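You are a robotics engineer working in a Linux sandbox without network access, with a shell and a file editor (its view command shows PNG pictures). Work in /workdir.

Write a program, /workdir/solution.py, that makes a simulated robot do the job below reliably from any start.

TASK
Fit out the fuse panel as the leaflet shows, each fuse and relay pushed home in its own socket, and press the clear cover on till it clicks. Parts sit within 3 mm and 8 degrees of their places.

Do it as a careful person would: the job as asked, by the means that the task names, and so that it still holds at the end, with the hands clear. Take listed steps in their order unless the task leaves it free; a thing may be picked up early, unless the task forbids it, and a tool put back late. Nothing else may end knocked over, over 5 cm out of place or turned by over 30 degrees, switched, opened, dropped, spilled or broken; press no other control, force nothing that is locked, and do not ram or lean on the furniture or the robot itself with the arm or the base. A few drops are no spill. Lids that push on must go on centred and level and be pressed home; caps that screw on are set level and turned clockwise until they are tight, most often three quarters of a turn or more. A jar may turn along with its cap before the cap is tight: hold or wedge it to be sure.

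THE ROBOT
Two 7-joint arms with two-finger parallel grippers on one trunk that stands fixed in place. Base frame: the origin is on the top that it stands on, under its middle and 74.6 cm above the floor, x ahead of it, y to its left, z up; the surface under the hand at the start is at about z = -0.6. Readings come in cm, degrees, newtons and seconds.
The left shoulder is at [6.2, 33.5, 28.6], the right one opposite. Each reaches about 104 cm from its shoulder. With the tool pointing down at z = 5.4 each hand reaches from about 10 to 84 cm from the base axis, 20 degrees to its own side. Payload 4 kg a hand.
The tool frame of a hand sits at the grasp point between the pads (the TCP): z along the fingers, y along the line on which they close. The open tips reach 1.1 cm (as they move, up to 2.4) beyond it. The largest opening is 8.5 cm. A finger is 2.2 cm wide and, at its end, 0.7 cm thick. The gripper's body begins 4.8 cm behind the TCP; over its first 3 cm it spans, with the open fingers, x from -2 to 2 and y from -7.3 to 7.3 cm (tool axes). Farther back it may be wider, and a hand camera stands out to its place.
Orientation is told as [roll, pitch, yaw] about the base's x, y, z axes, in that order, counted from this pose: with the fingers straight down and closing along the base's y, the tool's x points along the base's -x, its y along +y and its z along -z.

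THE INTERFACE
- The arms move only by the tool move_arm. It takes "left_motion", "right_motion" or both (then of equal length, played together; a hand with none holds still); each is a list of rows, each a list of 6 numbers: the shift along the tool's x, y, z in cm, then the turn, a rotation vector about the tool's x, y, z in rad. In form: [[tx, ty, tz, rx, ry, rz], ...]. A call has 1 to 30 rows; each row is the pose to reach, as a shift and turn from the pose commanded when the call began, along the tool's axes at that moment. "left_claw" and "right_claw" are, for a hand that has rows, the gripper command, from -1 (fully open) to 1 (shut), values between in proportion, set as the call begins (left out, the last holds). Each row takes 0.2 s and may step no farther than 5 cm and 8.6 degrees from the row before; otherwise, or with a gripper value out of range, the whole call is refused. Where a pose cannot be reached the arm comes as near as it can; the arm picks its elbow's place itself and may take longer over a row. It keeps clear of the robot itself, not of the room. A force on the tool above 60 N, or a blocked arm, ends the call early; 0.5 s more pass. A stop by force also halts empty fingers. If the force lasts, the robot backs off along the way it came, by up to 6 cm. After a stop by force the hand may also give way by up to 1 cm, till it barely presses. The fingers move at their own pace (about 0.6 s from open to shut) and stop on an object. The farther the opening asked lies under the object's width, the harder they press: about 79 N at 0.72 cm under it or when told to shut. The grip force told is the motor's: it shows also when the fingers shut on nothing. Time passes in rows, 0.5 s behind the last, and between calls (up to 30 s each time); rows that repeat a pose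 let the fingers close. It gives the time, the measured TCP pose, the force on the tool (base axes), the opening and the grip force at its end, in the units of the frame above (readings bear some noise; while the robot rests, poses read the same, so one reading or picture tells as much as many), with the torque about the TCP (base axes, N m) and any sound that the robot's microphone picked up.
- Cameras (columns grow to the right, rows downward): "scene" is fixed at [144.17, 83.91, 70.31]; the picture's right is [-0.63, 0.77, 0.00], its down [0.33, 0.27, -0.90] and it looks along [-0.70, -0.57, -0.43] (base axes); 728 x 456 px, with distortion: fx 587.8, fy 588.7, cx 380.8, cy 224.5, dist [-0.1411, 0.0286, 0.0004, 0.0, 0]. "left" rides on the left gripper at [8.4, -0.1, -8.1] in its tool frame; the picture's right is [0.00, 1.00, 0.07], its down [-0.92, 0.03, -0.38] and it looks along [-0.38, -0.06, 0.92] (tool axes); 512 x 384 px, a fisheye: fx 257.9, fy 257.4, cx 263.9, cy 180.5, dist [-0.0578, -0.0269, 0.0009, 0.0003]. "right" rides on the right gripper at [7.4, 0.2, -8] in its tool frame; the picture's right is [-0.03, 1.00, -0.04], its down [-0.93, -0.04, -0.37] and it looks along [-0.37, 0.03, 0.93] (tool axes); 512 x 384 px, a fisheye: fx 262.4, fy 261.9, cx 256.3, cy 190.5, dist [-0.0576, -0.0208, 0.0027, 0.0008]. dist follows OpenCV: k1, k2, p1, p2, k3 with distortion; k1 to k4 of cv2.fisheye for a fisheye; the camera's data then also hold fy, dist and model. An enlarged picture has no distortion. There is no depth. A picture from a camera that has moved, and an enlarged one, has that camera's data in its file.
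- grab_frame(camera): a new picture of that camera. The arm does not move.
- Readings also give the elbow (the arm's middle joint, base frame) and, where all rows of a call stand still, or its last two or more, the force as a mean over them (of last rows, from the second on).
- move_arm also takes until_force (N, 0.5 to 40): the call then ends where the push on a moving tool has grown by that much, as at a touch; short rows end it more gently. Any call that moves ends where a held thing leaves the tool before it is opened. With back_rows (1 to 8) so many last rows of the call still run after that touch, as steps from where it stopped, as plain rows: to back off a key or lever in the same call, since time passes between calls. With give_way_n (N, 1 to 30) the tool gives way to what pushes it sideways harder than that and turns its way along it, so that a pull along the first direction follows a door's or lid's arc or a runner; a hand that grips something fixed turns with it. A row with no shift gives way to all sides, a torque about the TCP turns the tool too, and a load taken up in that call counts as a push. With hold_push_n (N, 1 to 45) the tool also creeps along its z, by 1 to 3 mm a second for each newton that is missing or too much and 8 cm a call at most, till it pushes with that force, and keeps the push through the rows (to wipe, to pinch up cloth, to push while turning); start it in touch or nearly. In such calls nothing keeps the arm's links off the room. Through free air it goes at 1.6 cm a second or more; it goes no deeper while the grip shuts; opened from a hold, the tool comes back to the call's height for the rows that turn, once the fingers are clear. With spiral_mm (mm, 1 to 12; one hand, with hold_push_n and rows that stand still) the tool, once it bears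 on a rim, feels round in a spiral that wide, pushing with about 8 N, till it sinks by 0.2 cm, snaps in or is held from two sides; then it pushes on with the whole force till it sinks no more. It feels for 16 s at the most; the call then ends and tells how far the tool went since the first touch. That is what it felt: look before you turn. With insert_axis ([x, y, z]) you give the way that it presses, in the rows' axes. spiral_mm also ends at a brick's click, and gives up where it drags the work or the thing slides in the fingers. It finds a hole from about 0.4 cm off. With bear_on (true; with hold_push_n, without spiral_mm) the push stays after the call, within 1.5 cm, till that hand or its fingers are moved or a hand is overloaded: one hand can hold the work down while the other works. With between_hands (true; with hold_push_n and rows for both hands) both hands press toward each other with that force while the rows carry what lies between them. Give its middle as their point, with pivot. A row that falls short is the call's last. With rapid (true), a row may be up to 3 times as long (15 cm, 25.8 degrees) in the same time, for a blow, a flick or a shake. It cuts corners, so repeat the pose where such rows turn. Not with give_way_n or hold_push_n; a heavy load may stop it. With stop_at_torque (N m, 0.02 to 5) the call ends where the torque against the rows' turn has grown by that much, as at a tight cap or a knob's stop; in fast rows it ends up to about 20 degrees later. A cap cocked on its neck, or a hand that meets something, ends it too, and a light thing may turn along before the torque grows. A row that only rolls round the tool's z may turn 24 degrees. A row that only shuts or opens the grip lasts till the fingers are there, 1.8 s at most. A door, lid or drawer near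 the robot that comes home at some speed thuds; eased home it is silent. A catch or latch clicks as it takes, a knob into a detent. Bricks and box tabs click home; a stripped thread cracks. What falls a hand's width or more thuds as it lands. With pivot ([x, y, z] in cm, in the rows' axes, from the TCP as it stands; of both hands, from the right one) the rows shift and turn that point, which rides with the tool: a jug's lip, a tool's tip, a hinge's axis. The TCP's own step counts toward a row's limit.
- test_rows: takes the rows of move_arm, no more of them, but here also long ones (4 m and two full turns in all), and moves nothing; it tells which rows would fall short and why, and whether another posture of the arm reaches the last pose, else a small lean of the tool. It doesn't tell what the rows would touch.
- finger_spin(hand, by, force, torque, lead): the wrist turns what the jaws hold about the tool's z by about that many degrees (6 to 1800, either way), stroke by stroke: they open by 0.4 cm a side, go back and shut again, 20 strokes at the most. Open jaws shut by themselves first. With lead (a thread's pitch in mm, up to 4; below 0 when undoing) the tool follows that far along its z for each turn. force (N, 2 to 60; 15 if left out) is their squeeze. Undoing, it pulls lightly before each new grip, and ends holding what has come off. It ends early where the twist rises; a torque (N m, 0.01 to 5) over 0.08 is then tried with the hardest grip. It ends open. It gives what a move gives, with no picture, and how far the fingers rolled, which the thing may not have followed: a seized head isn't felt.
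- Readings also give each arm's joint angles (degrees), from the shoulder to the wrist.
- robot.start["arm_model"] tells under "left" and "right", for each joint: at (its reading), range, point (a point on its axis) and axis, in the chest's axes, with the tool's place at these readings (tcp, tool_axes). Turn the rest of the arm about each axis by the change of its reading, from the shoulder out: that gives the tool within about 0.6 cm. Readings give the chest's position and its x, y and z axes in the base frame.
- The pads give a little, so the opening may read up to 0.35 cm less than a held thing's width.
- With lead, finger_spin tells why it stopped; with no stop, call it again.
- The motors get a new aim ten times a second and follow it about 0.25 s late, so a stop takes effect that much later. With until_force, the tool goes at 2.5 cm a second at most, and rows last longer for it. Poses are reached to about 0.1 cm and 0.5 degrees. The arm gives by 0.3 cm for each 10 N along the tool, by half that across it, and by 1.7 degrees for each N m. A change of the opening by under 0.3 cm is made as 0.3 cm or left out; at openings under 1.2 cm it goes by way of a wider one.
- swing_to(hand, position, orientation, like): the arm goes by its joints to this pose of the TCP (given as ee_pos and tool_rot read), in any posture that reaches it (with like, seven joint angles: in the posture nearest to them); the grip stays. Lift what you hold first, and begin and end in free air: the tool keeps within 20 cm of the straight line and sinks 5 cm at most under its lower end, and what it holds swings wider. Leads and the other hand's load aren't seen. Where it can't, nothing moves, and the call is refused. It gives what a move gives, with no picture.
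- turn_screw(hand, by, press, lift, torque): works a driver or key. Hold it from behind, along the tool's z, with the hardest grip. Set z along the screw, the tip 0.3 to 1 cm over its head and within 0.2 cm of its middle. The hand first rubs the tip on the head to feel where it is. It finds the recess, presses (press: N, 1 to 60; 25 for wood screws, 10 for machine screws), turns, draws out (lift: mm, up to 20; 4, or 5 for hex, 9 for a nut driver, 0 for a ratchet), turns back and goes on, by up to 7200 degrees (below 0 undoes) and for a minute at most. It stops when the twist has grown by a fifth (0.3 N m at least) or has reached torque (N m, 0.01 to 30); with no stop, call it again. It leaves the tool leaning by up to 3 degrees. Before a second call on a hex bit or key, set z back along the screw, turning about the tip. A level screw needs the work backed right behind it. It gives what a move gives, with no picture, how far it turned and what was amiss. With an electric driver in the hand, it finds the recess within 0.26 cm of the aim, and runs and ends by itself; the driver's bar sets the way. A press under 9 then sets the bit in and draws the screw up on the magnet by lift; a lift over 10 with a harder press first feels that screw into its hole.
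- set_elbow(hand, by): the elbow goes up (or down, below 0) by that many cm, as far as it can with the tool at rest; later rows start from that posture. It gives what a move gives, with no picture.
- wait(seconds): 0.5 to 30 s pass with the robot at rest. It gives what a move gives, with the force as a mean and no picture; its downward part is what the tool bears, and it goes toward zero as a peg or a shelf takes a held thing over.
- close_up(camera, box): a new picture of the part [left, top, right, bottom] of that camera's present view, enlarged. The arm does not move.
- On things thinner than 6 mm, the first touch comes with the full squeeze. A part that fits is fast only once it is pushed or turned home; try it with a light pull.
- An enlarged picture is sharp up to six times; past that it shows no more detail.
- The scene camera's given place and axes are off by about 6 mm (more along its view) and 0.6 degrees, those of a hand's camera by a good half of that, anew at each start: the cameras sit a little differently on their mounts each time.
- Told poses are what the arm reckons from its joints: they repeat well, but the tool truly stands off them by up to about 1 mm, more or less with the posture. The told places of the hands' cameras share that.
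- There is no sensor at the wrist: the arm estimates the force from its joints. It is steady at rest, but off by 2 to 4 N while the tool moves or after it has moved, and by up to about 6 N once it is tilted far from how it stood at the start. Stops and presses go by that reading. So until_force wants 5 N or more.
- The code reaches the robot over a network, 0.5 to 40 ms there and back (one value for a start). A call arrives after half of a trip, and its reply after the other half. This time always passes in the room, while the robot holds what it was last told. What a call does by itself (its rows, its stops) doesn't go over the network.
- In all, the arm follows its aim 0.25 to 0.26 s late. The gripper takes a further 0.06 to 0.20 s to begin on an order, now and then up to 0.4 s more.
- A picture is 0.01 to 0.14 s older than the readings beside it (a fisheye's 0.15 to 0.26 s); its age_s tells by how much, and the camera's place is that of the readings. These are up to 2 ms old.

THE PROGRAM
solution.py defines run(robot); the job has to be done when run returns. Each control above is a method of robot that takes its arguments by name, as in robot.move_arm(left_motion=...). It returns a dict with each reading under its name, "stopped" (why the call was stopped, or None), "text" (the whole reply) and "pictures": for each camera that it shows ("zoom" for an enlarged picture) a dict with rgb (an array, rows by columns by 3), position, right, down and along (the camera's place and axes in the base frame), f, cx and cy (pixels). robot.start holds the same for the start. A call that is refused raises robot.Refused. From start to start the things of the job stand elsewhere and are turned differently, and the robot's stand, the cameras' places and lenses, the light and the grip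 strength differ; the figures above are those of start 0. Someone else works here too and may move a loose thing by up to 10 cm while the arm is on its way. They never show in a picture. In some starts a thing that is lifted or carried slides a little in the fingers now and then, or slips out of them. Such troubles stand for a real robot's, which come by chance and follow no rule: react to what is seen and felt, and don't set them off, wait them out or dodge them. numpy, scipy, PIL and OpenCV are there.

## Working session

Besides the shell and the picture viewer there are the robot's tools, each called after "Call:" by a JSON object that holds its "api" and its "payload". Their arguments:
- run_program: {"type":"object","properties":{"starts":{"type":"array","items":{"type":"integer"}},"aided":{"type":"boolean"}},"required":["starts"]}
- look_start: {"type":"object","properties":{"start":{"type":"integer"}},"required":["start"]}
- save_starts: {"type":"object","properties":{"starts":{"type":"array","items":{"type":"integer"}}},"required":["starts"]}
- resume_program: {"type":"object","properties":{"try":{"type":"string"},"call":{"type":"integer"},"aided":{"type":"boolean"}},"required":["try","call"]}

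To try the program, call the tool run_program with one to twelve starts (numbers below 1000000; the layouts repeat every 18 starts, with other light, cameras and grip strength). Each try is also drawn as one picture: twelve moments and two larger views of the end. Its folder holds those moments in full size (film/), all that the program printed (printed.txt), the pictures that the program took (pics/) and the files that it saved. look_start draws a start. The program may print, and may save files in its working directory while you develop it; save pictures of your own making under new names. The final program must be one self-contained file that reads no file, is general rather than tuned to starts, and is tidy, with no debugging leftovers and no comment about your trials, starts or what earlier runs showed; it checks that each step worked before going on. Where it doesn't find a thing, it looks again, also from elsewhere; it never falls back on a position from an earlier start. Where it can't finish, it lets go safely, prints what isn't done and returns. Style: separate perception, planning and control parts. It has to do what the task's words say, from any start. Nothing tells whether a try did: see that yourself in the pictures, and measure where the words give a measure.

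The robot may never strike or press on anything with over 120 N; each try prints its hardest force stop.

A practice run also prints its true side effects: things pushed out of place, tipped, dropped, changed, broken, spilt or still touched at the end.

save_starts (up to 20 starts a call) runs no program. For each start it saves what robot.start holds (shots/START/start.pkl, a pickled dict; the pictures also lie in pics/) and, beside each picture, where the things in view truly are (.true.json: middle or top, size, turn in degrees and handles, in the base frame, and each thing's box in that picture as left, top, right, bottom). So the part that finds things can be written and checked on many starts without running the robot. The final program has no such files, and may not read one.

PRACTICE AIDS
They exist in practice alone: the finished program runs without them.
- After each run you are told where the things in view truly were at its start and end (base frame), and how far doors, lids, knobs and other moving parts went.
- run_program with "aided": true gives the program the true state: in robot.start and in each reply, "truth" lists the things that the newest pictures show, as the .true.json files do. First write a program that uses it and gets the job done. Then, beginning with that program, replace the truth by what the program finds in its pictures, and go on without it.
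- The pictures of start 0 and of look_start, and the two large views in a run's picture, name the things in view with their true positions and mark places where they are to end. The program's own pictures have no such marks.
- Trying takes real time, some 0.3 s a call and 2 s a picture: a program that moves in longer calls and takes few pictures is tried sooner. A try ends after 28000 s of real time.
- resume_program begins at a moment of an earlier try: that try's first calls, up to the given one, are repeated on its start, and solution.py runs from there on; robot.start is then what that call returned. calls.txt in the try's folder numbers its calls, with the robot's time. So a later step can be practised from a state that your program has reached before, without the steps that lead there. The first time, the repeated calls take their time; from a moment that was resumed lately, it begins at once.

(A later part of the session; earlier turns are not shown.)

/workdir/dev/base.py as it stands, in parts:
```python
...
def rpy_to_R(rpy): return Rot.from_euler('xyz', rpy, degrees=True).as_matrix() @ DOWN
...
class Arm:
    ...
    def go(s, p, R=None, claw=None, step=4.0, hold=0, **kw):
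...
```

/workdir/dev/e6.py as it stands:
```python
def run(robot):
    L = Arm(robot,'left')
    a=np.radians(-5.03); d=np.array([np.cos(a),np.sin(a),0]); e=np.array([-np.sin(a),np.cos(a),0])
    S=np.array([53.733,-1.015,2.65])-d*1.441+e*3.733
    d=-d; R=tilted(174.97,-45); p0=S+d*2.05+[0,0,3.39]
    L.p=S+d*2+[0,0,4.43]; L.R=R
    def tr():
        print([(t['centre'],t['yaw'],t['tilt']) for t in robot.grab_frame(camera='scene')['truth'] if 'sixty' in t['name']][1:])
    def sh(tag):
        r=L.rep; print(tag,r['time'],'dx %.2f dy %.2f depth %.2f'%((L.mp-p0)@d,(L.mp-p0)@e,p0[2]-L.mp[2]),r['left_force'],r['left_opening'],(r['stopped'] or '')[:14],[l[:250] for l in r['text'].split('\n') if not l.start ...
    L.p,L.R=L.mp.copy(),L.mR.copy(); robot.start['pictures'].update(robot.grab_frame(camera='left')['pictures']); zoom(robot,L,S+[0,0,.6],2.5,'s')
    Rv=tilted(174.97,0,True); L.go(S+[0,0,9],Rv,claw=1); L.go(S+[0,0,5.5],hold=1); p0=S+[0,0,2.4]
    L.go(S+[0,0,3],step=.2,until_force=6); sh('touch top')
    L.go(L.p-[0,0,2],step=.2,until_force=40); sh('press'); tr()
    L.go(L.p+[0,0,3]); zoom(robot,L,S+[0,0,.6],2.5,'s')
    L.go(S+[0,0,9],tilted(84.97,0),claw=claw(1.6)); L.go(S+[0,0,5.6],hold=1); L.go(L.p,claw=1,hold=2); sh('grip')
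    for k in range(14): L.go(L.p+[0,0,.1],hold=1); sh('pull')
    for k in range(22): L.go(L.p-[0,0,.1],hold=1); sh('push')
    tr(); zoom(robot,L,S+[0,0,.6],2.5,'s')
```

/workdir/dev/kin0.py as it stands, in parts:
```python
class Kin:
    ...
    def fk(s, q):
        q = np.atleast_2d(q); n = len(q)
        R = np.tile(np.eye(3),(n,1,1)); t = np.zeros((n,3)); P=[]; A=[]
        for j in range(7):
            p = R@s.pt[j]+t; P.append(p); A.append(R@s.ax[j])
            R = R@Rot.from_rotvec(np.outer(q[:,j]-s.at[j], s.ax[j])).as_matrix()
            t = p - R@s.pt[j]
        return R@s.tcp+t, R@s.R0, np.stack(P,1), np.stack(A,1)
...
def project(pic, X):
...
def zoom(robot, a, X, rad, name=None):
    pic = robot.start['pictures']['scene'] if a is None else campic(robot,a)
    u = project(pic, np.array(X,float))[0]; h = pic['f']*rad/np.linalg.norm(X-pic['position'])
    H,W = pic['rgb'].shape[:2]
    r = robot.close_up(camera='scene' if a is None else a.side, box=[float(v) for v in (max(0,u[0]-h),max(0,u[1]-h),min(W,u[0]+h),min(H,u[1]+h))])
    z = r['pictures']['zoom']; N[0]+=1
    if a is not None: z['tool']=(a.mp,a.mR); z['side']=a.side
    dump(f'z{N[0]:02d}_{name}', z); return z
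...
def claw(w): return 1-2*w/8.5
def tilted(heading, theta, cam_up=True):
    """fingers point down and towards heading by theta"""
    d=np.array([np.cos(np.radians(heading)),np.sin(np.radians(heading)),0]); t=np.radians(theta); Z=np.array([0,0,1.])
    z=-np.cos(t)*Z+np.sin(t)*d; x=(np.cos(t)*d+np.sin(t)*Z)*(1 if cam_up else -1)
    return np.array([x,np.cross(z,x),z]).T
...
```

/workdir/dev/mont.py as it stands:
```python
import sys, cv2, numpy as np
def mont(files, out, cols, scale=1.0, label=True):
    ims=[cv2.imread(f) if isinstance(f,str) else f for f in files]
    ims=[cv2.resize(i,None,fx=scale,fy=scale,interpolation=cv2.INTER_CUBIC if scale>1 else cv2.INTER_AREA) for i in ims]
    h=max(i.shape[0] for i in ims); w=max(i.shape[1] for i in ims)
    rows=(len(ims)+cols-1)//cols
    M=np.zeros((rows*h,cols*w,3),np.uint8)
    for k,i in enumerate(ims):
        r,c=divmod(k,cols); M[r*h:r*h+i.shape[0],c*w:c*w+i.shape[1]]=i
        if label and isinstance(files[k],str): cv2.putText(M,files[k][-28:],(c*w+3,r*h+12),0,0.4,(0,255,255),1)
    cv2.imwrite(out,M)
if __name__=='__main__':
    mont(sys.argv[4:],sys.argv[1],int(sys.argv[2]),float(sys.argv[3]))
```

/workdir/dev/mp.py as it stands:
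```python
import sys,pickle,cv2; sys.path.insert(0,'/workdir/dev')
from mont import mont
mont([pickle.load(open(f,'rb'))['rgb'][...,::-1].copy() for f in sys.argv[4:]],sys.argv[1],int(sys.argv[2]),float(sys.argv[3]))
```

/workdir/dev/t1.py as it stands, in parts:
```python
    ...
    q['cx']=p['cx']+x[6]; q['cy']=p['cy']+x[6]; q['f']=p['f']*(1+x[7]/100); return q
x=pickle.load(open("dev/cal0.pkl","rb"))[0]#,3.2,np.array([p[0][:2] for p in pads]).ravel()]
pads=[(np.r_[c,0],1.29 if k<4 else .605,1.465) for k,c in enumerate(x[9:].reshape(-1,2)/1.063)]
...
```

Call:
{"api": "resume_program", "payload": {"try": "007_start0", "call": 76, "aided": true}}

```text
start 0: the program ran to its end; ended at 191 s after 50 calls; force stops 0; side effects: panel fuse is still touched; picture: runs/008_start0/film.png
truly, at the start (base frame, cm): fifty amp blade fuse middle [41.0, -7.1, 0.4], turned 175.0 degrees; twenty amp blade fuse middle [46.9, -16.7, -0.2], turned 38.0 degrees; thirty amp blade fuse middle [34.1, -12.1, -0.2], turned 167.0 degrees; sixty amp blade fuse middle [38.8, 23.2, -0.2], turned 137.0 degrees; forty amp blade fuse middle [58.9, 12.5, -0.2], turned 127.0 degrees; twenty amp blade fuse middle [16.0, 8.4, -0.2], turned -143.0 degrees; thirty amp blade fuse middle [17.1, -1.4, -0.2], turned -173.0 degrees; forty amp blade fuse middle [40.5, -16.8, -0.2], turned 6.0 degrees; twenty amp blade fuse middle [20.2, -9.7, -0.2], turned 76.0 degrees; fifty amp blade fuse middle [25.8, -20.5, -0.2], turned -54.0 degrees; thirty amp blade fuse middle [11.6, 0.5, -0.2], turned -28.0 degrees; sixty amp blade fuse middle [39.6, 15.6, -0.2], turned -105.0 degrees; pump relay middle [57.7, -17.6, 0.5], turned 36.0 degrees; fan relay middle [80.4, -24.5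, 0.5], turned -41.0 degrees; horn relay middle [52.0, -10.2, 1.1], turned -96.0 degrees; fan relay middle [65.9, -19.9, 0.5], turned 150.0 degrees
truly, at the end (base frame, cm): fifty amp blade fuse middle [41.0, -7.1, 0.4], turned 175.0 degrees; twenty amp blade fuse middle [46.9, -16.7, -0.2], turned 38.0 degrees; thirty amp blade fuse middle [34.1, -12.1, -0.2], turned 167.0 degrees; sixty amp blade fuse middle [38.8, 23.2, -0.2], turned 137.0 degrees; forty amp blade fuse middle [58.9, 12.5, -0.2], turned 127.0 degrees; twenty amp blade fuse middle [16.0, 8.4, -0.2], turned -143.0 degrees; thirty amp blade fuse middle [17.1, -1.4, -0.2], turned -173.0 degrees; forty amp blade fuse middle [40.5, -16.8, -0.2], turned 6.0 degrees; twenty amp blade fuse middle [20.2, -9.7, -0.2], turned 76.0 degrees; fifty amp blade fuse middle [25.8, -20.5, -0.2], turned -54.0 degrees; thirty amp blade fuse middle [11.6, 0.5, -0.2], turned -28.0 degrees; sixty amp blade fuse middle [52.7, 2.8, 3.5], turned 175.0 degrees; pump relay middle [57.7, -17.6, 0.5], turned 36.0 degrees; fan relay middle [80.4, -24.5, 0.5], turned -41.0 degrees; horn relay middle [52.0, -10.2, 1.1], turned -96.0 degrees; fan relay middle [65.9, -19.9, 0.5], turned 150.0 degrees
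2.9] 0.0  []
[([52.7, 2.8, 3.5], 175.0, 3)]
grip 157.0 dx 0.02 dy 0.11 depth -2.53 [-0.1, -1.6, 1.2] 0.0  []
pull 157.9 dx -0.01 dy 0.12 depth -2.63 [-0.9, -1.6, 0.9] 0.0  []
pull 158.8 dx -0.00 dy 0.13 depth -2.68 [-0.7, -1.5, 0.2] 0.0  []
pull 159.8 dx 0.01 dy 0.15 depth -2.78 [-0.8, -1.2, -0.9] 0.0  []
pull 160.7 dx 0.01 dy 0.14 depth -2.91 [-1.1, -0.8, -1.1] 0.0  []
pull 161.6 dx -0.00 dy 0.12 depth -2.99 [-0.5, -0.4, -1.1] 0.0  []
pull 162.5 dx -0.01 dy 0.12 depth -3.09 [-0.7, -0.1, -1.3] 0.0  []
pull 163.4 dx -0.01 dy 0.14 depth -3.21 [-0.6, 0.0, -1.7] 0.0  []
pull 164.3 dx -0.02 dy 0.14 depth -3.32 [-1.0, -0.3, -1.9] 0.0  []
pull 165.2 dx -0.01 dy 0.15 depth -3.39 [-0.6, -0.5, -1.5] 0.0  []
pull 166.1 dx 0.05 dy 0.07 depth -3.49 [-0.4, -0.1, -1.1] 0.0  []
pull 167.0 dx 0.03 dy 0.09 depth -3.61 [-0.9, 0.1, -0.9] 0.0  []
pull 167.9 dx 0.06 dy 0.06 depth -3.69 [-1.3, 0.2, -0.7] 0.0  []
pull 168.8 dx 0.04 dy 0.08 depth -3.82 [-0.9, 0.1, -0.7] 0.0  []
pull 169.8 dx 0.01 dy 0.09 depth -3.89 [-1.0, 0.4, -1.2] 0.0  []
push 170.7 dx 0.04 dy 0.10 depth -3.79 [-1.5, -0.2, -0.6] 0.0  []
push 171.6 dx 0.03 dy 0.10 depth -3.69 [-1.6, -0.3, -0.2] 0.0  []
push 172.5 dx 0.03 dy 0.08 depth -3.59 [-1.8, 0.0, -0.3] 0.0  []
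push 173.4 dx 0.05 dy 0.09 depth -3.46 [-1.6, -0.4, -0.5] 0.0  []
push 174.3 dx 0.05 dy 0.10 depth -3.36 [-1.3, -0.4, -0.5] 0.0  []
push 175.2 dx 0.05 dy 0.10 depth -3.24 [-1.4, 0.2, -0.7] 0.0  []
push 176.9 dx 0.02 dy 0.09 depth -3.15 [-1.2, 0.3, -0.8] 0.0  []
push 178.5 dx 0.03 dy 0.09 depth -3.06 [-1.7, 0.3, -0.7] 0.0  []
push 179.4 dx 0.03 dy 0.09 depth -3.06 [-1.7, 0.4, -0.7] 0.0  []
push 180.3 dx 0.02 dy 0.10 depth -2.92 [-1.4, 0.0, -0.2] 0.0  []
push 181.2 dx 0.02 dy 0.07 depth -2.79 [-1.4, -0.1, -0.1] 0.0  []
push 182.2 dx 0.04 dy 0.08 depth -2.71 [-1.7, 0.4, -0.2] 0.0  []
push 183.1 dx 0.02 dy 0.10 depth -2.59 [-1.5, 0.0, -0.1] 0.0  []
push 184.0 dx 0.04 dy 0.08 depth -2.53 [-1.7, 0.2, 1.1] 0.0  []
push 184.9 dx 0.03 dy 0.08 depth -2.52 [-1.7, 0.3, 2.7] 0.0  []
push 185.8 dx 0.02 dy 0.08 depth -2.51 [-2.0, 0.5, 4.3] 0.0  []
push 186.7 dx -0.01 dy 0.08 depth -2.51 [-2.2, 0.8, 6.1] 0.0  []
push 187.6 dx -0.06 dy 0.10 depth -2.53 [-2.5, 1.0, 7.8] 0.0  []
push 188.5 dx -0.03 dy 0.10 depth -2.52 [-2.2, -0.1, 9.2] 0.0  []
push 189.4 dx -0.08 dy 0.10 depth -2.52 [-2.6, 1.3, 11.3] 0.0  []
push 190.3 dx -0.06 dy 0.11 depth -2.52 [-2.7, 0.3, 12.6] 0.0  []
push 191.2 dx -0.06 dy 0.12 depth -2.52 [-2.9, 0.6, 14.3] 0.0  []
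[([52.7, 2.8, 3.5], 175.0, 2)]
```

```bash
cd /workdir; d=$(ls -d runs/* | tail -1); head -4 $d/printed.txt; python3 dev/mp.py pics/m1.png 3 0.8 $d/z*s.pkl
```

```text
touch top 148.3 dx -0.01 dy 0.01 depth -2.56 [-0.2, 0.3, 0.4] 0.0 stopped in row []
press 150.8 dx -0.12 dy -0.12 depth -2.48 [-7.2, 5.4, 32.9] 0.0  []
[([52.7, 2.8, 3.5], 175.0, 3)]
grip 157.0 dx 0.02 dy 0.11 depth -2.53 [-0.1, -1.6, 1.2] 0.0  []
```

View /workdir/pics/m1.png

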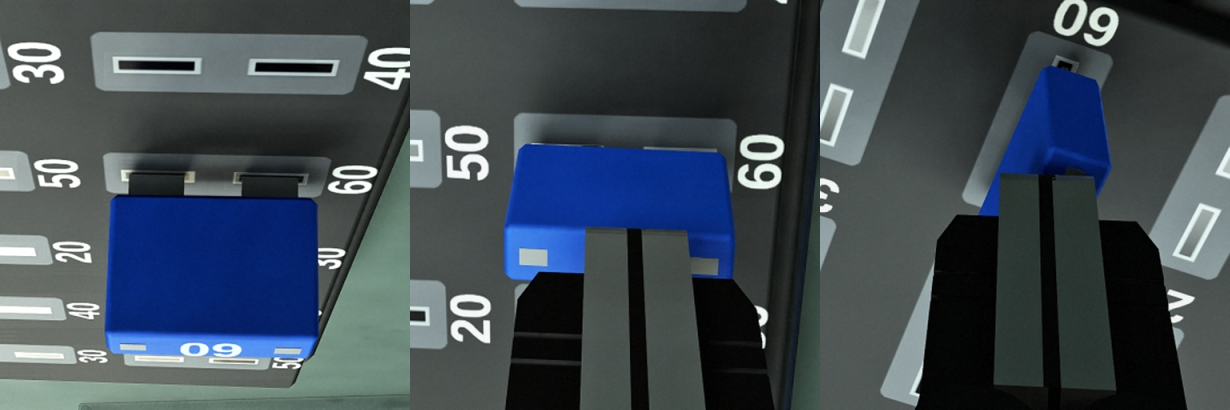

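```bash
cd /workdir; python3 - <<'E'
s=open('dev/e6.py').read()
b=s.index("    Rv=tilted")
s=s[:b].replace("(r['stopped'] or '')[:14]","r['stopped']")+'''    p0=S+[0,0,3.7]
    zoom(robot,None,np.array([50,-27,12.]),7,'s'); zoom(robot,None,np.array([62,-24,5.]),7,'s')
    L.go(S+[0,0,9],tilted(84.97,0),claw=claw(1.6)); L.go(p0,hold=1); L.go(L.p,claw=1,hold=2); sh('grip')
    out=[]
    for dz in [.15]*9+[-.15]*9+[-.3]*10+[.3]*10+[.15]*9:
        L.go(L.p+[0,0,dz],hold=1); out.append('%.2f:%.0f'%(p0[2]-L.mp[2],L.rep['left_force'][2]))
        if 'sound' in L.rep['text'] or 'click' in L.rep['text']: sh('snd')
    print(' '.join(out)); tr()
    L.go(L.p,hold=2,hold_push_n=40,spiral_mm=3); sh('home'); tr(); print(L.rep['left_tool_rot'])
'''
open('dev/e6.py','w').write(s)
E
cat dev/base.py dev/kin0.py dev/e6.py > solution.py
```

```text
(no output)
```

Call:
{"api": "resume_program", "payload": {"try": "007_start0", "call": 76, "aided": true}}

```text
start 0: the program ran to its end; ended at 206 s after 57 calls; force stops 0; side effects: panel fuse is still touched; picture: runs/009_start0/film.png
truly, at the start (base frame, cm): fifty amp blade fuse middle [41.0, -7.1, 0.4], turned 175.0 degrees; twenty amp blade fuse middle [46.9, -16.7, -0.2], turned 38.0 degrees; thirty amp blade fuse middle [34.1, -12.1, -0.2], turned 167.0 degrees; sixty amp blade fuse middle [38.8, 23.2, -0.2], turned 137.0 degrees; forty amp blade fuse middle [58.9, 12.5, -0.2], turned 127.0 degrees; twenty amp blade fuse middle [16.0, 8.4, -0.2], turned -143.0 degrees; thirty amp blade fuse middle [17.1, -1.4, -0.2], turned -173.0 degrees; forty amp blade fuse middle [40.5, -16.8, -0.2], turned 6.0 degrees; twenty amp blade fuse middle [20.2, -9.7, -0.2], turned 76.0 degrees; fifty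 amp blade fuse middle [25.8, -20.5, -0.2], turned -54.0 degrees; thirty amp blade fuse middle [11.6, 0.5, -0.2], turned -28.0 degrees; sixty amp blade fuse middle [39.6, 15.6, -0.2], turned -105.0 degrees; pump relay middle [57.7, -17.6, 0.5], turned 36.0 degrees; fan relay middle [80.4, -24.5, 0.5], turned -41.0 degrees; horn relay middle [52.0, -10.2, 1.1], turned -96.0 degrees; fan relay middle [65.9, -19.9, 0.5], turned 150.0 degrees
truly, at the end (base frame, cm): fifty amp blade fuse middle [41.0, -7.1, 0.4], turned 175.0 degrees; twenty amp blade fuse middle [46.9, -16.7, -0.2], turned 38.0 degrees; thirty amp blade fuse middle [34.1, -12.1, -0.2], turned 167.0 degrees; sixty amp blade fuse middle [38.8, 23.2, -0.2], turned 137.0 degrees; forty amp blade fuse middle [58.9, 12.5, -0.2], turned 127.0 degrees; twenty amp blade fuse middle [16.0, 8.4, -0.2], turned -143.0 degrees; thirty amp blade fuse middle [17.1, -1.4, -0.2], turned -173.0 degrees; forty amp blade fuse middle [40.5, -16.8, -0.2], turned 6.0 degrees; twenty amp blade fuse middle [20.2, -9.7, -0.2], turned 76.0 degrees; fifty amp blade fuse middle [25.8, -20.5, -0.2], turned -54.0 degrees; thirty amp blade fuse middle [11.6, 0.5, -0.2], turned -28.0 degrees; sixty amp blade fuse middle [52.7, 2.9, 3.1], turned 175.0 degrees; pump relay middle [57.7, -17.6, 0.5], turned 36.0 degrees; fan relay middle [80.4, -24.5, 0.5], turned -41.0 degrees; horn relay middle [52.0, -10.2, 1.1], turned -96.0 degrees; fan relay middle [65.9, -19.9, 0.5], turned 150.0 degrees
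grip 149.8 dx 0.07 dy 0.01 depth 0.07 [-1.6, 0.0, 0.0] 0.84 None []
0.07:-5 0.07:-8 0.07:-14 0.07:-15 -0.64:0 -0.91:-0 -0.97:-1 -1.22:-1 -1.30:-1 -1.17:-1 -0.97:-1 -0.87:-1 -0.74:-1 -0.52:-1 -0.49:1 -0.45:4 -0.42:5 -0.34:7 -0.10:8 -0.01:12 0.00:17 0.08:20 0.09:25 0.37:25 0.57:28 0.57:34 0.57:39 0.58:45 0.58:39 0.58:34 0.58:29 0.58:23 0.58:18 0.58:13 0.58:7 0.58:2 0.58:-6 0.58:-11 0.57:-15 0.57:-16 0.57:-20 0.57:-22 0.57:-26 0.57:-27 0.35:-25 -1.36:-0 -1.31:-1
[([52.7, 2.8, 4.9], 175.0, 0)]
home 205.7 dx -0.02 dy 0.06 depth 0.54 [0.0, 1.0, 0.5] 0.84 stopped in row 3 (left hand): it sank and bears again, or is held from two sides; the commanded pose is now the measured one ['the left tool went since the first touch: [0.04, 0.05, -0.96]', 'heard: snap']
[([52.7, 2.9, 3.1], 175.0, 1)]
[-0.5, -0.5, -95.1]
```

```bash
cd /workdir; d=$(ls -d runs/* | tail -1); rm pics/m1.png; python3 dev/mp.py pics/m1.png 2 1.2 $d/z0[23]_s.pkl
```

```text
(no output)
```

View /workdir/pics/m1.png

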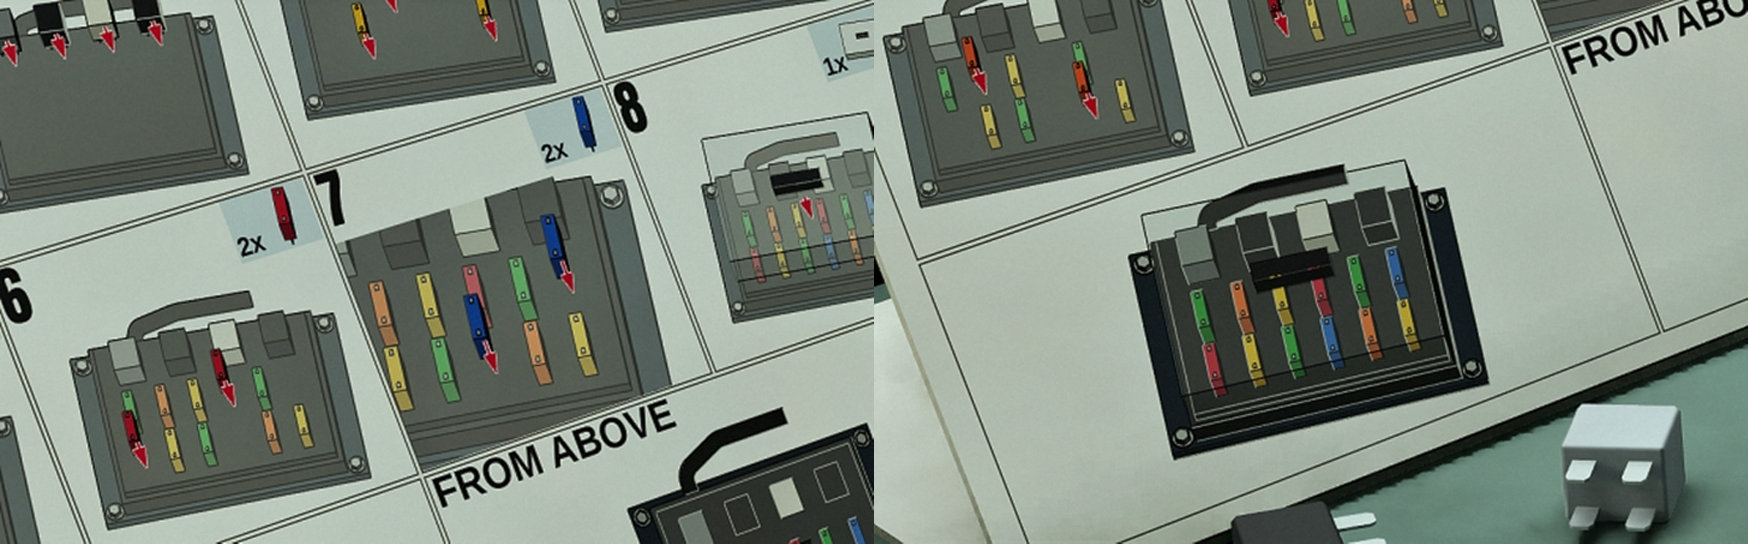

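Call:
{"api": "save_starts", "payload": {"starts": [18,19,20,21,22,23,24,25,26,27,28,29,30,31,32,33,34,35,38,56]}}

```text
shots/18: start.pkl, pics/000_scene.true.json, pics/000_right.true.json, pics/000_left.true.json
shots/19: start.pkl, pics/000_scene.true.json, pics/000_right.true.json, pics/000_left.true.json
shots/20: start.pkl, pics/000_scene.true.json, pics/000_right.true.json, pics/000_left.true.json
shots/21: start.pkl, pics/000_scene.true.json, pics/000_right.true.json, pics/000_left.true.json
shots/22: start.pkl, pics/000_scene.true.json, pics/000_right.true.json, pics/000_left.true.json
shots/23: start.pkl, pics/000_scene.true.json, pics/000_right.true.json, pics/000_left.true.json
shots/24: start.pkl, pics/000_scene.true.json, pics/000_right.true.json, pics/000_left.true.json
shots/25: start.pkl, pics/000_scene.true.json, pics/000_right.true.json, pics/000_left.true.json
shots/26: start.pkl, pics/000_scene.true.json, pics/000_right.true.json, pics/000_left.true.json
shots/27: start.pkl, pics/000_scene.true.json, pics/000_right.true.json, pics/000_left.true.json
shots/28: start.pkl, pics/000_scene.true.json, pics/000_right.true.json, pics/000_left.true.json
shots/29: start.pkl, pics/000_scene.true.json, pics/000_right.true.json, pics/000_left.true.json
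shots/30: start.pkl, pics/000_scene.true.json, pics/000_right.true.json, pics/000_left.true.json
shots/31: start.pkl, pics/000_scene.true.json, pics/000_right.true.json, pics/000_left.true.json
shots/32: start.pkl, pics/000_scene.true.json, pics/000_right.true.json, pics/000_left.true.json
shots/33: start.pkl, pics/000_scene.true.json, pics/000_right.true.json, pics/000_left.true.json
shots/34: start.pkl, pics/000_scene.true.json, pics/000_right.true.json, pics/000_left.true.json
shots/35: start.pkl, pics/000_scene.true.json, pics/000_right.true.json, pics/000_left.true.json
shots/38: start.pkl, pics/000_scene.true.json, pics/000_right.true.json, pics/000_left.true.json
shots/56: start.pkl, pics/000_scene.true.json, pics/000_right.true.json, pics/000_left.true.json
```

```bash
cd /workdir; cat > dev/truth.py <<'E'
import json,pickle,numpy as np
def truth(s):
    th={}
    for c in ['scene','left','right']:
        for t in json.load(open(f'/workdir/shots/{s}/pics/000_{c}.true.json'))['things']:
            th[(t['name'],tuple(t['centre']))]=t
    return list(th.values())
def start(s): return pickle.load(open(f'/workdir/shots/{s}/start.pkl','rb'))
ALL=list(range(36))+[38,56]
E
python3 - <<'E'
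import sys; sys.path.insert(0,'dev')
from truth import *
for s in (0,18,2,20,38,56): print(s,[t['centre'][:2] for t in truth(s)[:5]], start(s)['pictures']['scene']['position'])
o=[t['name'] for t in truth(0)]
for s in ALL:
    T=truth(s); d=[min(np.hypot(t['centre'][0]-6,t['centre'][1]-y) for y in (33,-33)) for t in T]; z=np.median([t['foot_top_z'][0] for t in T])
    print(s,len(T),[t['name'] for t in T]==o,'far %.0f near %.0f'%(max(d),min(d)),[(t['name'][-5:],t['tilt'],round(t['centre'][2]-z,1).item()) for t in T if t['tilt']!=90 or abs(t['centre'][2]-z-t['size'][0]/2)>.16])
E
```

```text
0 [[41.0, -7.1], [46.9, -16.7], [34.1, -12.1], [38.8, 23.2], [58.9, 12.5]] [144.17  83.91  70.31]
18 [[41.0, -7.0], [46.9, -16.7], [34.1, -12.1], [38.8, 23.2], [58.9, 12.5]] [123.54  64.77  44.99]
2 [[70.5, 62.7], [94.8, 48.0], [49.3, 43.2], [72.7, 19.2], [60.6, 46.4]] [151.16  53.89  36.36]
20 [[70.4, 62.8], [94.8, 48.0], [49.3, 43.2], [72.7, 19.2], [60.6, 46.5]] [ 37.36 -58.43  49.77]
38 [[70.5, 62.7], [94.8, 48.0], [49.3, 43.2], [72.7, 19.2], [60.6, 46.4]] [ 31.77 -61.12  35.16]
56 [[70.5, 62.7], [94.8, 48.0], [49.3, 43.2], [72.7, 19.2], [60.6, 46.4]] [150.9   50.2   49.98]
0 16 True far 75 near 23 [(' fuse', 106, 1.0), ('relay', 0, 1.7)]
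1 16 True far 81 near 12 [(' fuse', 98, 0.6), (' fuse', 90, 1.1)]
2 16 True far 92 near 15 [(' fuse', 106, 1.1)]
3 16 True far 80 near 18 [(' fuse', 112, 1.0)]
4 16 True far 82 near 14 []
5 16 True far 56 near 15 [(' fuse', 90, 1.0), (' fuse', 114, 1.1)]
6 16 True far 90 near 11 [(' fuse', 99, 0.6)]
7 16 True far 71 near 24 [(' fuse', 99, 0.6)]
8 16 True far 69 near 22 [(' fuse', 90, 0.8)]
9 16 True far 52 near 11 [(' fuse', 49, 1.5), (' fuse', 100, 0.7), ('relay', 90, 1.6)]
10 16 True far 86 near 13 [('relay', 90, 1.9)]
11 16 True far 83 near 21 []
12 16 True far 51 near 18 []
13 16 True far 76 near 21 []
14 16 True far 81 near 22 [(' fuse', 113, 1.1)]
15 16 True far 72 near 19 [(' fuse', 102, 1.2), (' fuse', 0, 2.2)]
16 16 True far 79 near 19 [(' fuse', 51, 1.0), ('relay', 98, 1.6)]
17 16 True far 82 near 18 [(' fuse', 77, 0.9)]
18 16 True far 75 near 23 [(' fuse', 106, 1.0), ('relay', 0, 1.7)]
19 16 True far 81 near 12 [(' fuse', 98, 0.6), (' fuse', 90, 1.1)]
20 16 True far 92 near 15 [(' fuse', 106, 1.1), ('relay', 68, 1.3)]
21 16 True far 80 near 18 [(' fuse', 98, 0.6)]
22 16 True far 82 near 14 []
23 16 True far 56 near 15 [(' fuse', 90, 1.0), (' fuse', 112, 1.1)]
24 16 True far 90 near 11 [(' fuse', 99, 0.6)]
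25 16 True far 71 near 24 [(' fuse', 99, 0.6)]
26 16 True far 69 near 22 [(' fuse', 90, 0.8)]
27 16 True far 52 near 11 [(' fuse', 48, 1.5), (' fuse', 99, 0.7), ('relay', 90, 1.6)]
28 16 True far 86 near 13 [('relay', 90, 1.9)]
29 16 True far 83 near 21 []
30 16 True far 51 near 18 []
31 16 True far 76 near 21 []
32 16 True far 81 near 22 [(' fuse', 113, 1.1)]
33 16 True far 72 near 19 [(' fuse', 102, 1.2), (' fuse', 0, 2.2)]
34 16 True far 79 near 19 [(' fuse', 51, 1.0), ('relay', 98, 1.6)]
35 16 True far 82 near 18 [(' fuse', 77, 0.9)]
38 16 True far 92 near 15 [(' fuse', 106, 1.1)]
56 16 True far 92 near 15 [(' fuse', 106, 1.1)]
```

```bash
cd /workdir
cat > dev/t2.py <<'E'
exec(open('dev/base.py').read()); exec(open('dev/kin0.py').read()); exec(open('dev/truth.py').read())
np.set_printoptions(precision=2,suppress=True,linewidth=200)
for s in (0,5):
  for side in ('left','right'):
    K=Kin(start(s),side); p,R,P,A=K.fk(np.zeros(7)); print(side,p[0],R[0].T.ravel(),'\n',P[0].ravel(),'\n',A[0].ravel())
def ray(p,u):
    u=np.array([[u]],float); Km=np.array([[p['f'],0,p['cx']],[0,p.get('fy',p['f']),p['cy']],[0,0,1]])
    m=p.get('model'); v=(cv2.fisheye.undistortPoints(u,Km,p['dist']) if m=='fisheye' else cv2.undistortPoints(u,Km,p.get('dist')))[0,0]
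    d=v[0]*p['right']+v[1]*p['down']+p['along']; return d/np.linalg.norm(d)
def L(f): return pickle.load(open(f,'rb'))
# gripper drawings
def plane(p,o,ex,ey,w,h0,h1,res):
    X,Y=np.meshgrid(np.arange(-w,w,res),np.arange(h0,h1,res)); P=o+X[...,None]*ex+Y[...,None]*ey
    u=project(p,P.reshape(-1,3)).reshape(*X.shape,2).astype(np.float32); im=cv2.remap(p['rgb'],u[...,0],u[...,1],cv2.INTER_CUBIC)
    im=(255*(im/255.)**.45).astype(np.uint8)
    for k in range(-int(w),int(w)+1):
        for j in range(int(h0),int(h1)+1): cv2.circle(im,(int((k+w)/res),int((j-h0)/res)),2 if k%5==0 and j%5==0 else 1,(255,255,0),-1)
    return im
R=rpy_to_R([0,0,36]); R2=rpy_to_R([0,0,126]); o=np.array([45,10,25.])
a=L('runs/003_start0/z23_grip.pkl'); b=L('runs/003_start0/z24_grip.pkl')
def hit(p,u,n): d=ray(p,u); return p['position']+d*((o-p['position'])@n)/(d@n)
oa=hit(a,(357,418),R[:,0])+[0,0,2.35]; print(oa-o)
cv2.imwrite('pics/m1.png',np.hstack([plane(a,oa,R[:,1],R[:,2],8,-20,4,.035),plane(b,oa,R2[:,0],R2[:,2],12,-20,4,.035)])[...,::-1])
E
python3 dev/t2.py
```

```text
left [  6.    32.86 133.05] [-1. -0.  0.  0. -1. -0.  0. -0.  1.] 
 [  5.99  33.    15.75   5.99  33.54  28.58   5.99  34.18  49.62   5.99  33.54  70.66   6.    32.9   91.51   6.    32.88 102.1    6.    32.87 118.84] 
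 [ 0.  0. -1. -0.  1.  0.  0. -0.  1. -0.  1.  0.  0.  0.  1. -0.  1. -0.  0.  0.  1.]
right [  6.   -32.87 133.05] [-1. -0.  0.  0. -1. -0.  0. -0.  1.] 
 [  6.01 -33.    15.75   6.02 -33.54  28.58   6.01 -34.17  49.62   6.01 -33.54  70.66   6.01 -32.9   91.5    6.02 -32.88 102.1    6.01 -32.86 118.85] 
 [ 0.  0.  1. -0.  1.  0. -0. -0. -1. -0.  1.  0. -0. -0. -1. -0.  1. -0. -0. -0. -1.]
left [  5.99  32.9  133.05] [-1. -0. -0.  0. -1.  0. -0.  0.  1.] 
 [  6.01  33.01  15.75   6.01  33.55  28.58   6.    34.18  49.62   6.    33.55  70.66   6.    32.91  91.51   6.    32.9  102.09   6.    32.88 118.83] 
 [ 0.  0. -1.  0.  1.  0. -0.  0.  1.  0.  1. -0. -0.  0.  1.  0.  1. -0. -0.  0.  1.]
right [  5.98 -32.82 133.04] [-1. -0. -0.  0. -1.  0. -0.  0.  1.] 
 [  6.01 -32.99  15.75   6.01 -33.53  28.58   6.01 -34.16  49.62   6.01 -33.53  70.66   6.   -32.89  91.5    6.   -32.88 102.09   6.   -32.85 118.83] 
 [ 0.  0.  1. -0.  1.  0. -0. -0. -1. -0.  1.  0.  0. -0. -1. -0.  1.  0.  0. -0. -1.]
[ 0.02 -0.03 -0.97]
```

View /workdir/pics/m1.png

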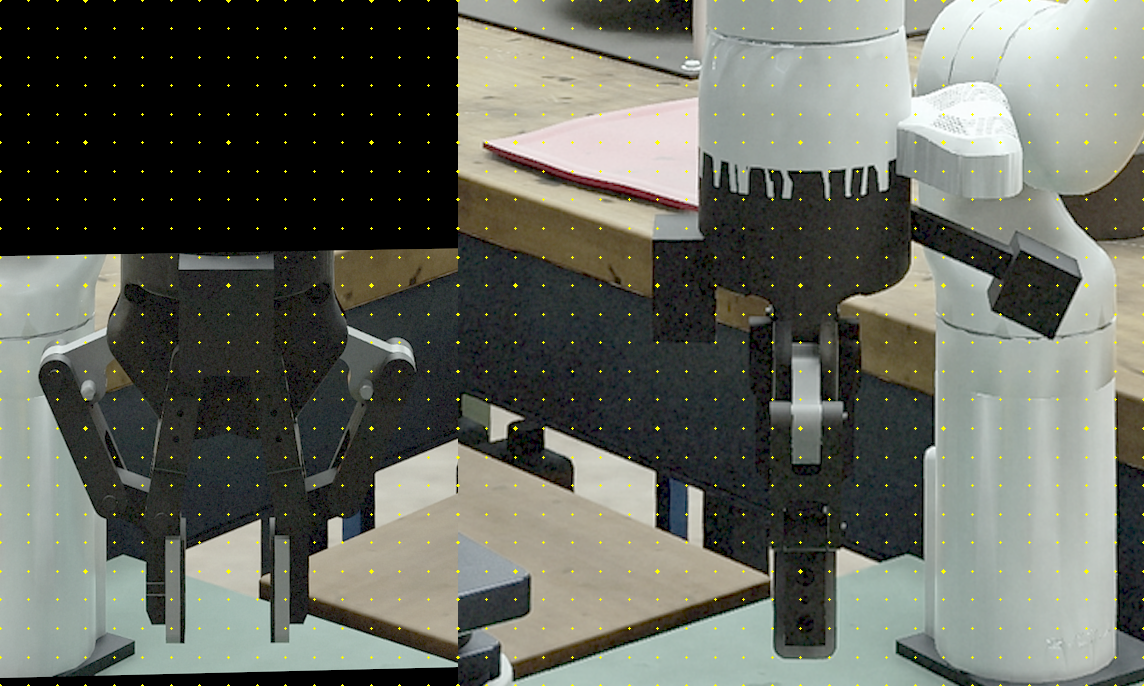

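```bash
cd /workdir; cat > dev/t3.py <<'E'
s=open('dev/t2.py').read(); exec(s[:s.index('for s in')]); exec(s[s.index('def ray'):s.index('# gripper')])
import json
from scipy.optimize import least_squares
def J(f): return {k:(np.array(v) if isinstance(v,list) else v) for k,v in json.load(open(f)).items()}
def hz(p,u,z): d=ray(p,u); return p['position']+d*(z-p['position'][2])/d[2]
p=J('runs/002_start0/pics/001_zoom.json'); k=728/765
BL,BR,BB=[hz(p,np.array(u)*k,-.6) for u in ((257,450),(625,306),(146,378))]
e=(BR-BL)/np.linalg.norm(BR-BL)
def hp(u,o): d=ray(p,np.array(u)*k); return p['position']+d*((o-p['position'])@e)/(d@e)
print('leaf',BL,BR,BB,np.linalg.norm(BR-BL),hp((128,117),BL),hp((519,23),BR),'check',hz(p,np.array((668,284))*k,.2))
p=J('shots/0/pics/000_scene.json')
print('pole base front',hz(p,np.array((604,276))/1.3,-.6))
def tri(obs):
    A=np.zeros((3,3));b=np.zeros(3)
    for p,u in obs: d=ray(p,u); M=np.eye(3)-np.outer(d,d); A+=M;b+=M@p['position']
    return np.linalg.solve(A,b)
x=pickle.load(open('dev/cal0.pkl','rb'))[0]
def corr(p):
    q=dict(p); M=np.array([p['right'],p['down'],p['along']]).T
    q['position']=p['position']+M@x[:3]; M=M@Rot.from_rotvec(x[3:6]/57.3).as_matrix(); q['right'],q['down'],q['along']=M.T; return q
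a,b=[corr(L(f'runs/003_start0/z{n}_cover.pkl')) for n in (16,17)]
def t(ua,ub): return tri([(a,(np.array(ua)-[0,461])/.9),(b,(np.array(ub)-[461,461])/.9)])
P=[t(*u) for u in (((25,712),(544,786)),((319,680),(712,645)),((309,812),(843,751)),((96,822),(663,835)),((317,645),(712,602)),((37,677),(549,750)))]
print('cover',np.array(P).ravel(),[np.linalg.norm(P[i]-P[(i+1)%4]).round(2) for i in range(4)])
f=corr(L('runs/003_start0/z18_fuse.pkl'))
Q=np.array([hz(f,(np.array(u)-[922,461])/.9,z) for u,z in (((1157,596),.2),((1296,635),.2),((1236,823),.2),((1103,785),.2),((1150,612),-.13),((1135,665),-.13),((1119,718),-.13),((1106,769),-.13),((1082,591),-.13),((1070,598),-.13),((1060,634),-.13),((1041,706),-.13),((1031,741),-.13))])
ew=Q[3]-Q[0]; ew/=np.linalg.norm(ew); el=np.cross(ew,[0,0,1]); print('fuse',((Q-(Q[0]+Q[3])/2)@np.array([ew,el]).T/.961).T, Q[:4].mean(0))
ims=[]
for s in (7,5,20,12):
    p=start(s)['pictures']['scene']; im=p['rgb'].copy(); im=(255*(im/255.)**.6).astype(np.uint8)
    for z in (0,5,10,15,25,40,55):
        th=np.linspace(0,6.3,40); cv2.polylines(im,[project(p,np.c_[5*np.cos(th),5*np.sin(th),th*0+z]).astype(np.int32)],True,(255,0,0))
    ims.append(im)
cv2.imwrite('pics/m1.png',np.vstack([np.hstack(ims[:2]),np.hstack(ims[2:])])[...,::-1])
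E
rm pics/m1.png; python3 dev/t3.py
```

```text
leaf [ 71.97 -23.88  -0.6 ] [ 32.94 -19.4   -0.6 ] [ 70.26 -41.61  -0.6 ] 39.28622630323136 [ 70.35 -38.03  24.01] [ 31.33 -33.45  23.87] check [ 27.9 -18.4   0.2]
pole base front [ 7.73  3.64 -0.6 ]
cover [77.14 -2.99  3.13 74.4  16.11  3.05 87.74 18.22  3.35 90.69 -1.    3.07 74.24 16.32 -0.16 77.05 -2.99 -0.53] [np.float64(19.3), np.float64(13.5), np.float64(19.45), np.float64(13.69)]
fuse [[-1.44 -1.45  1.44  1.44 -1.21 -0.41  0.42  1.21 -1.23 -1.09 -0.54  0.57  1.12]
 [-0.   -2.14 -2.11 -0.    0.04  0.04  0.05  0.03  1.11  1.26  1.26  1.25  1.26]] [39.7  16.14  0.2 ]
```

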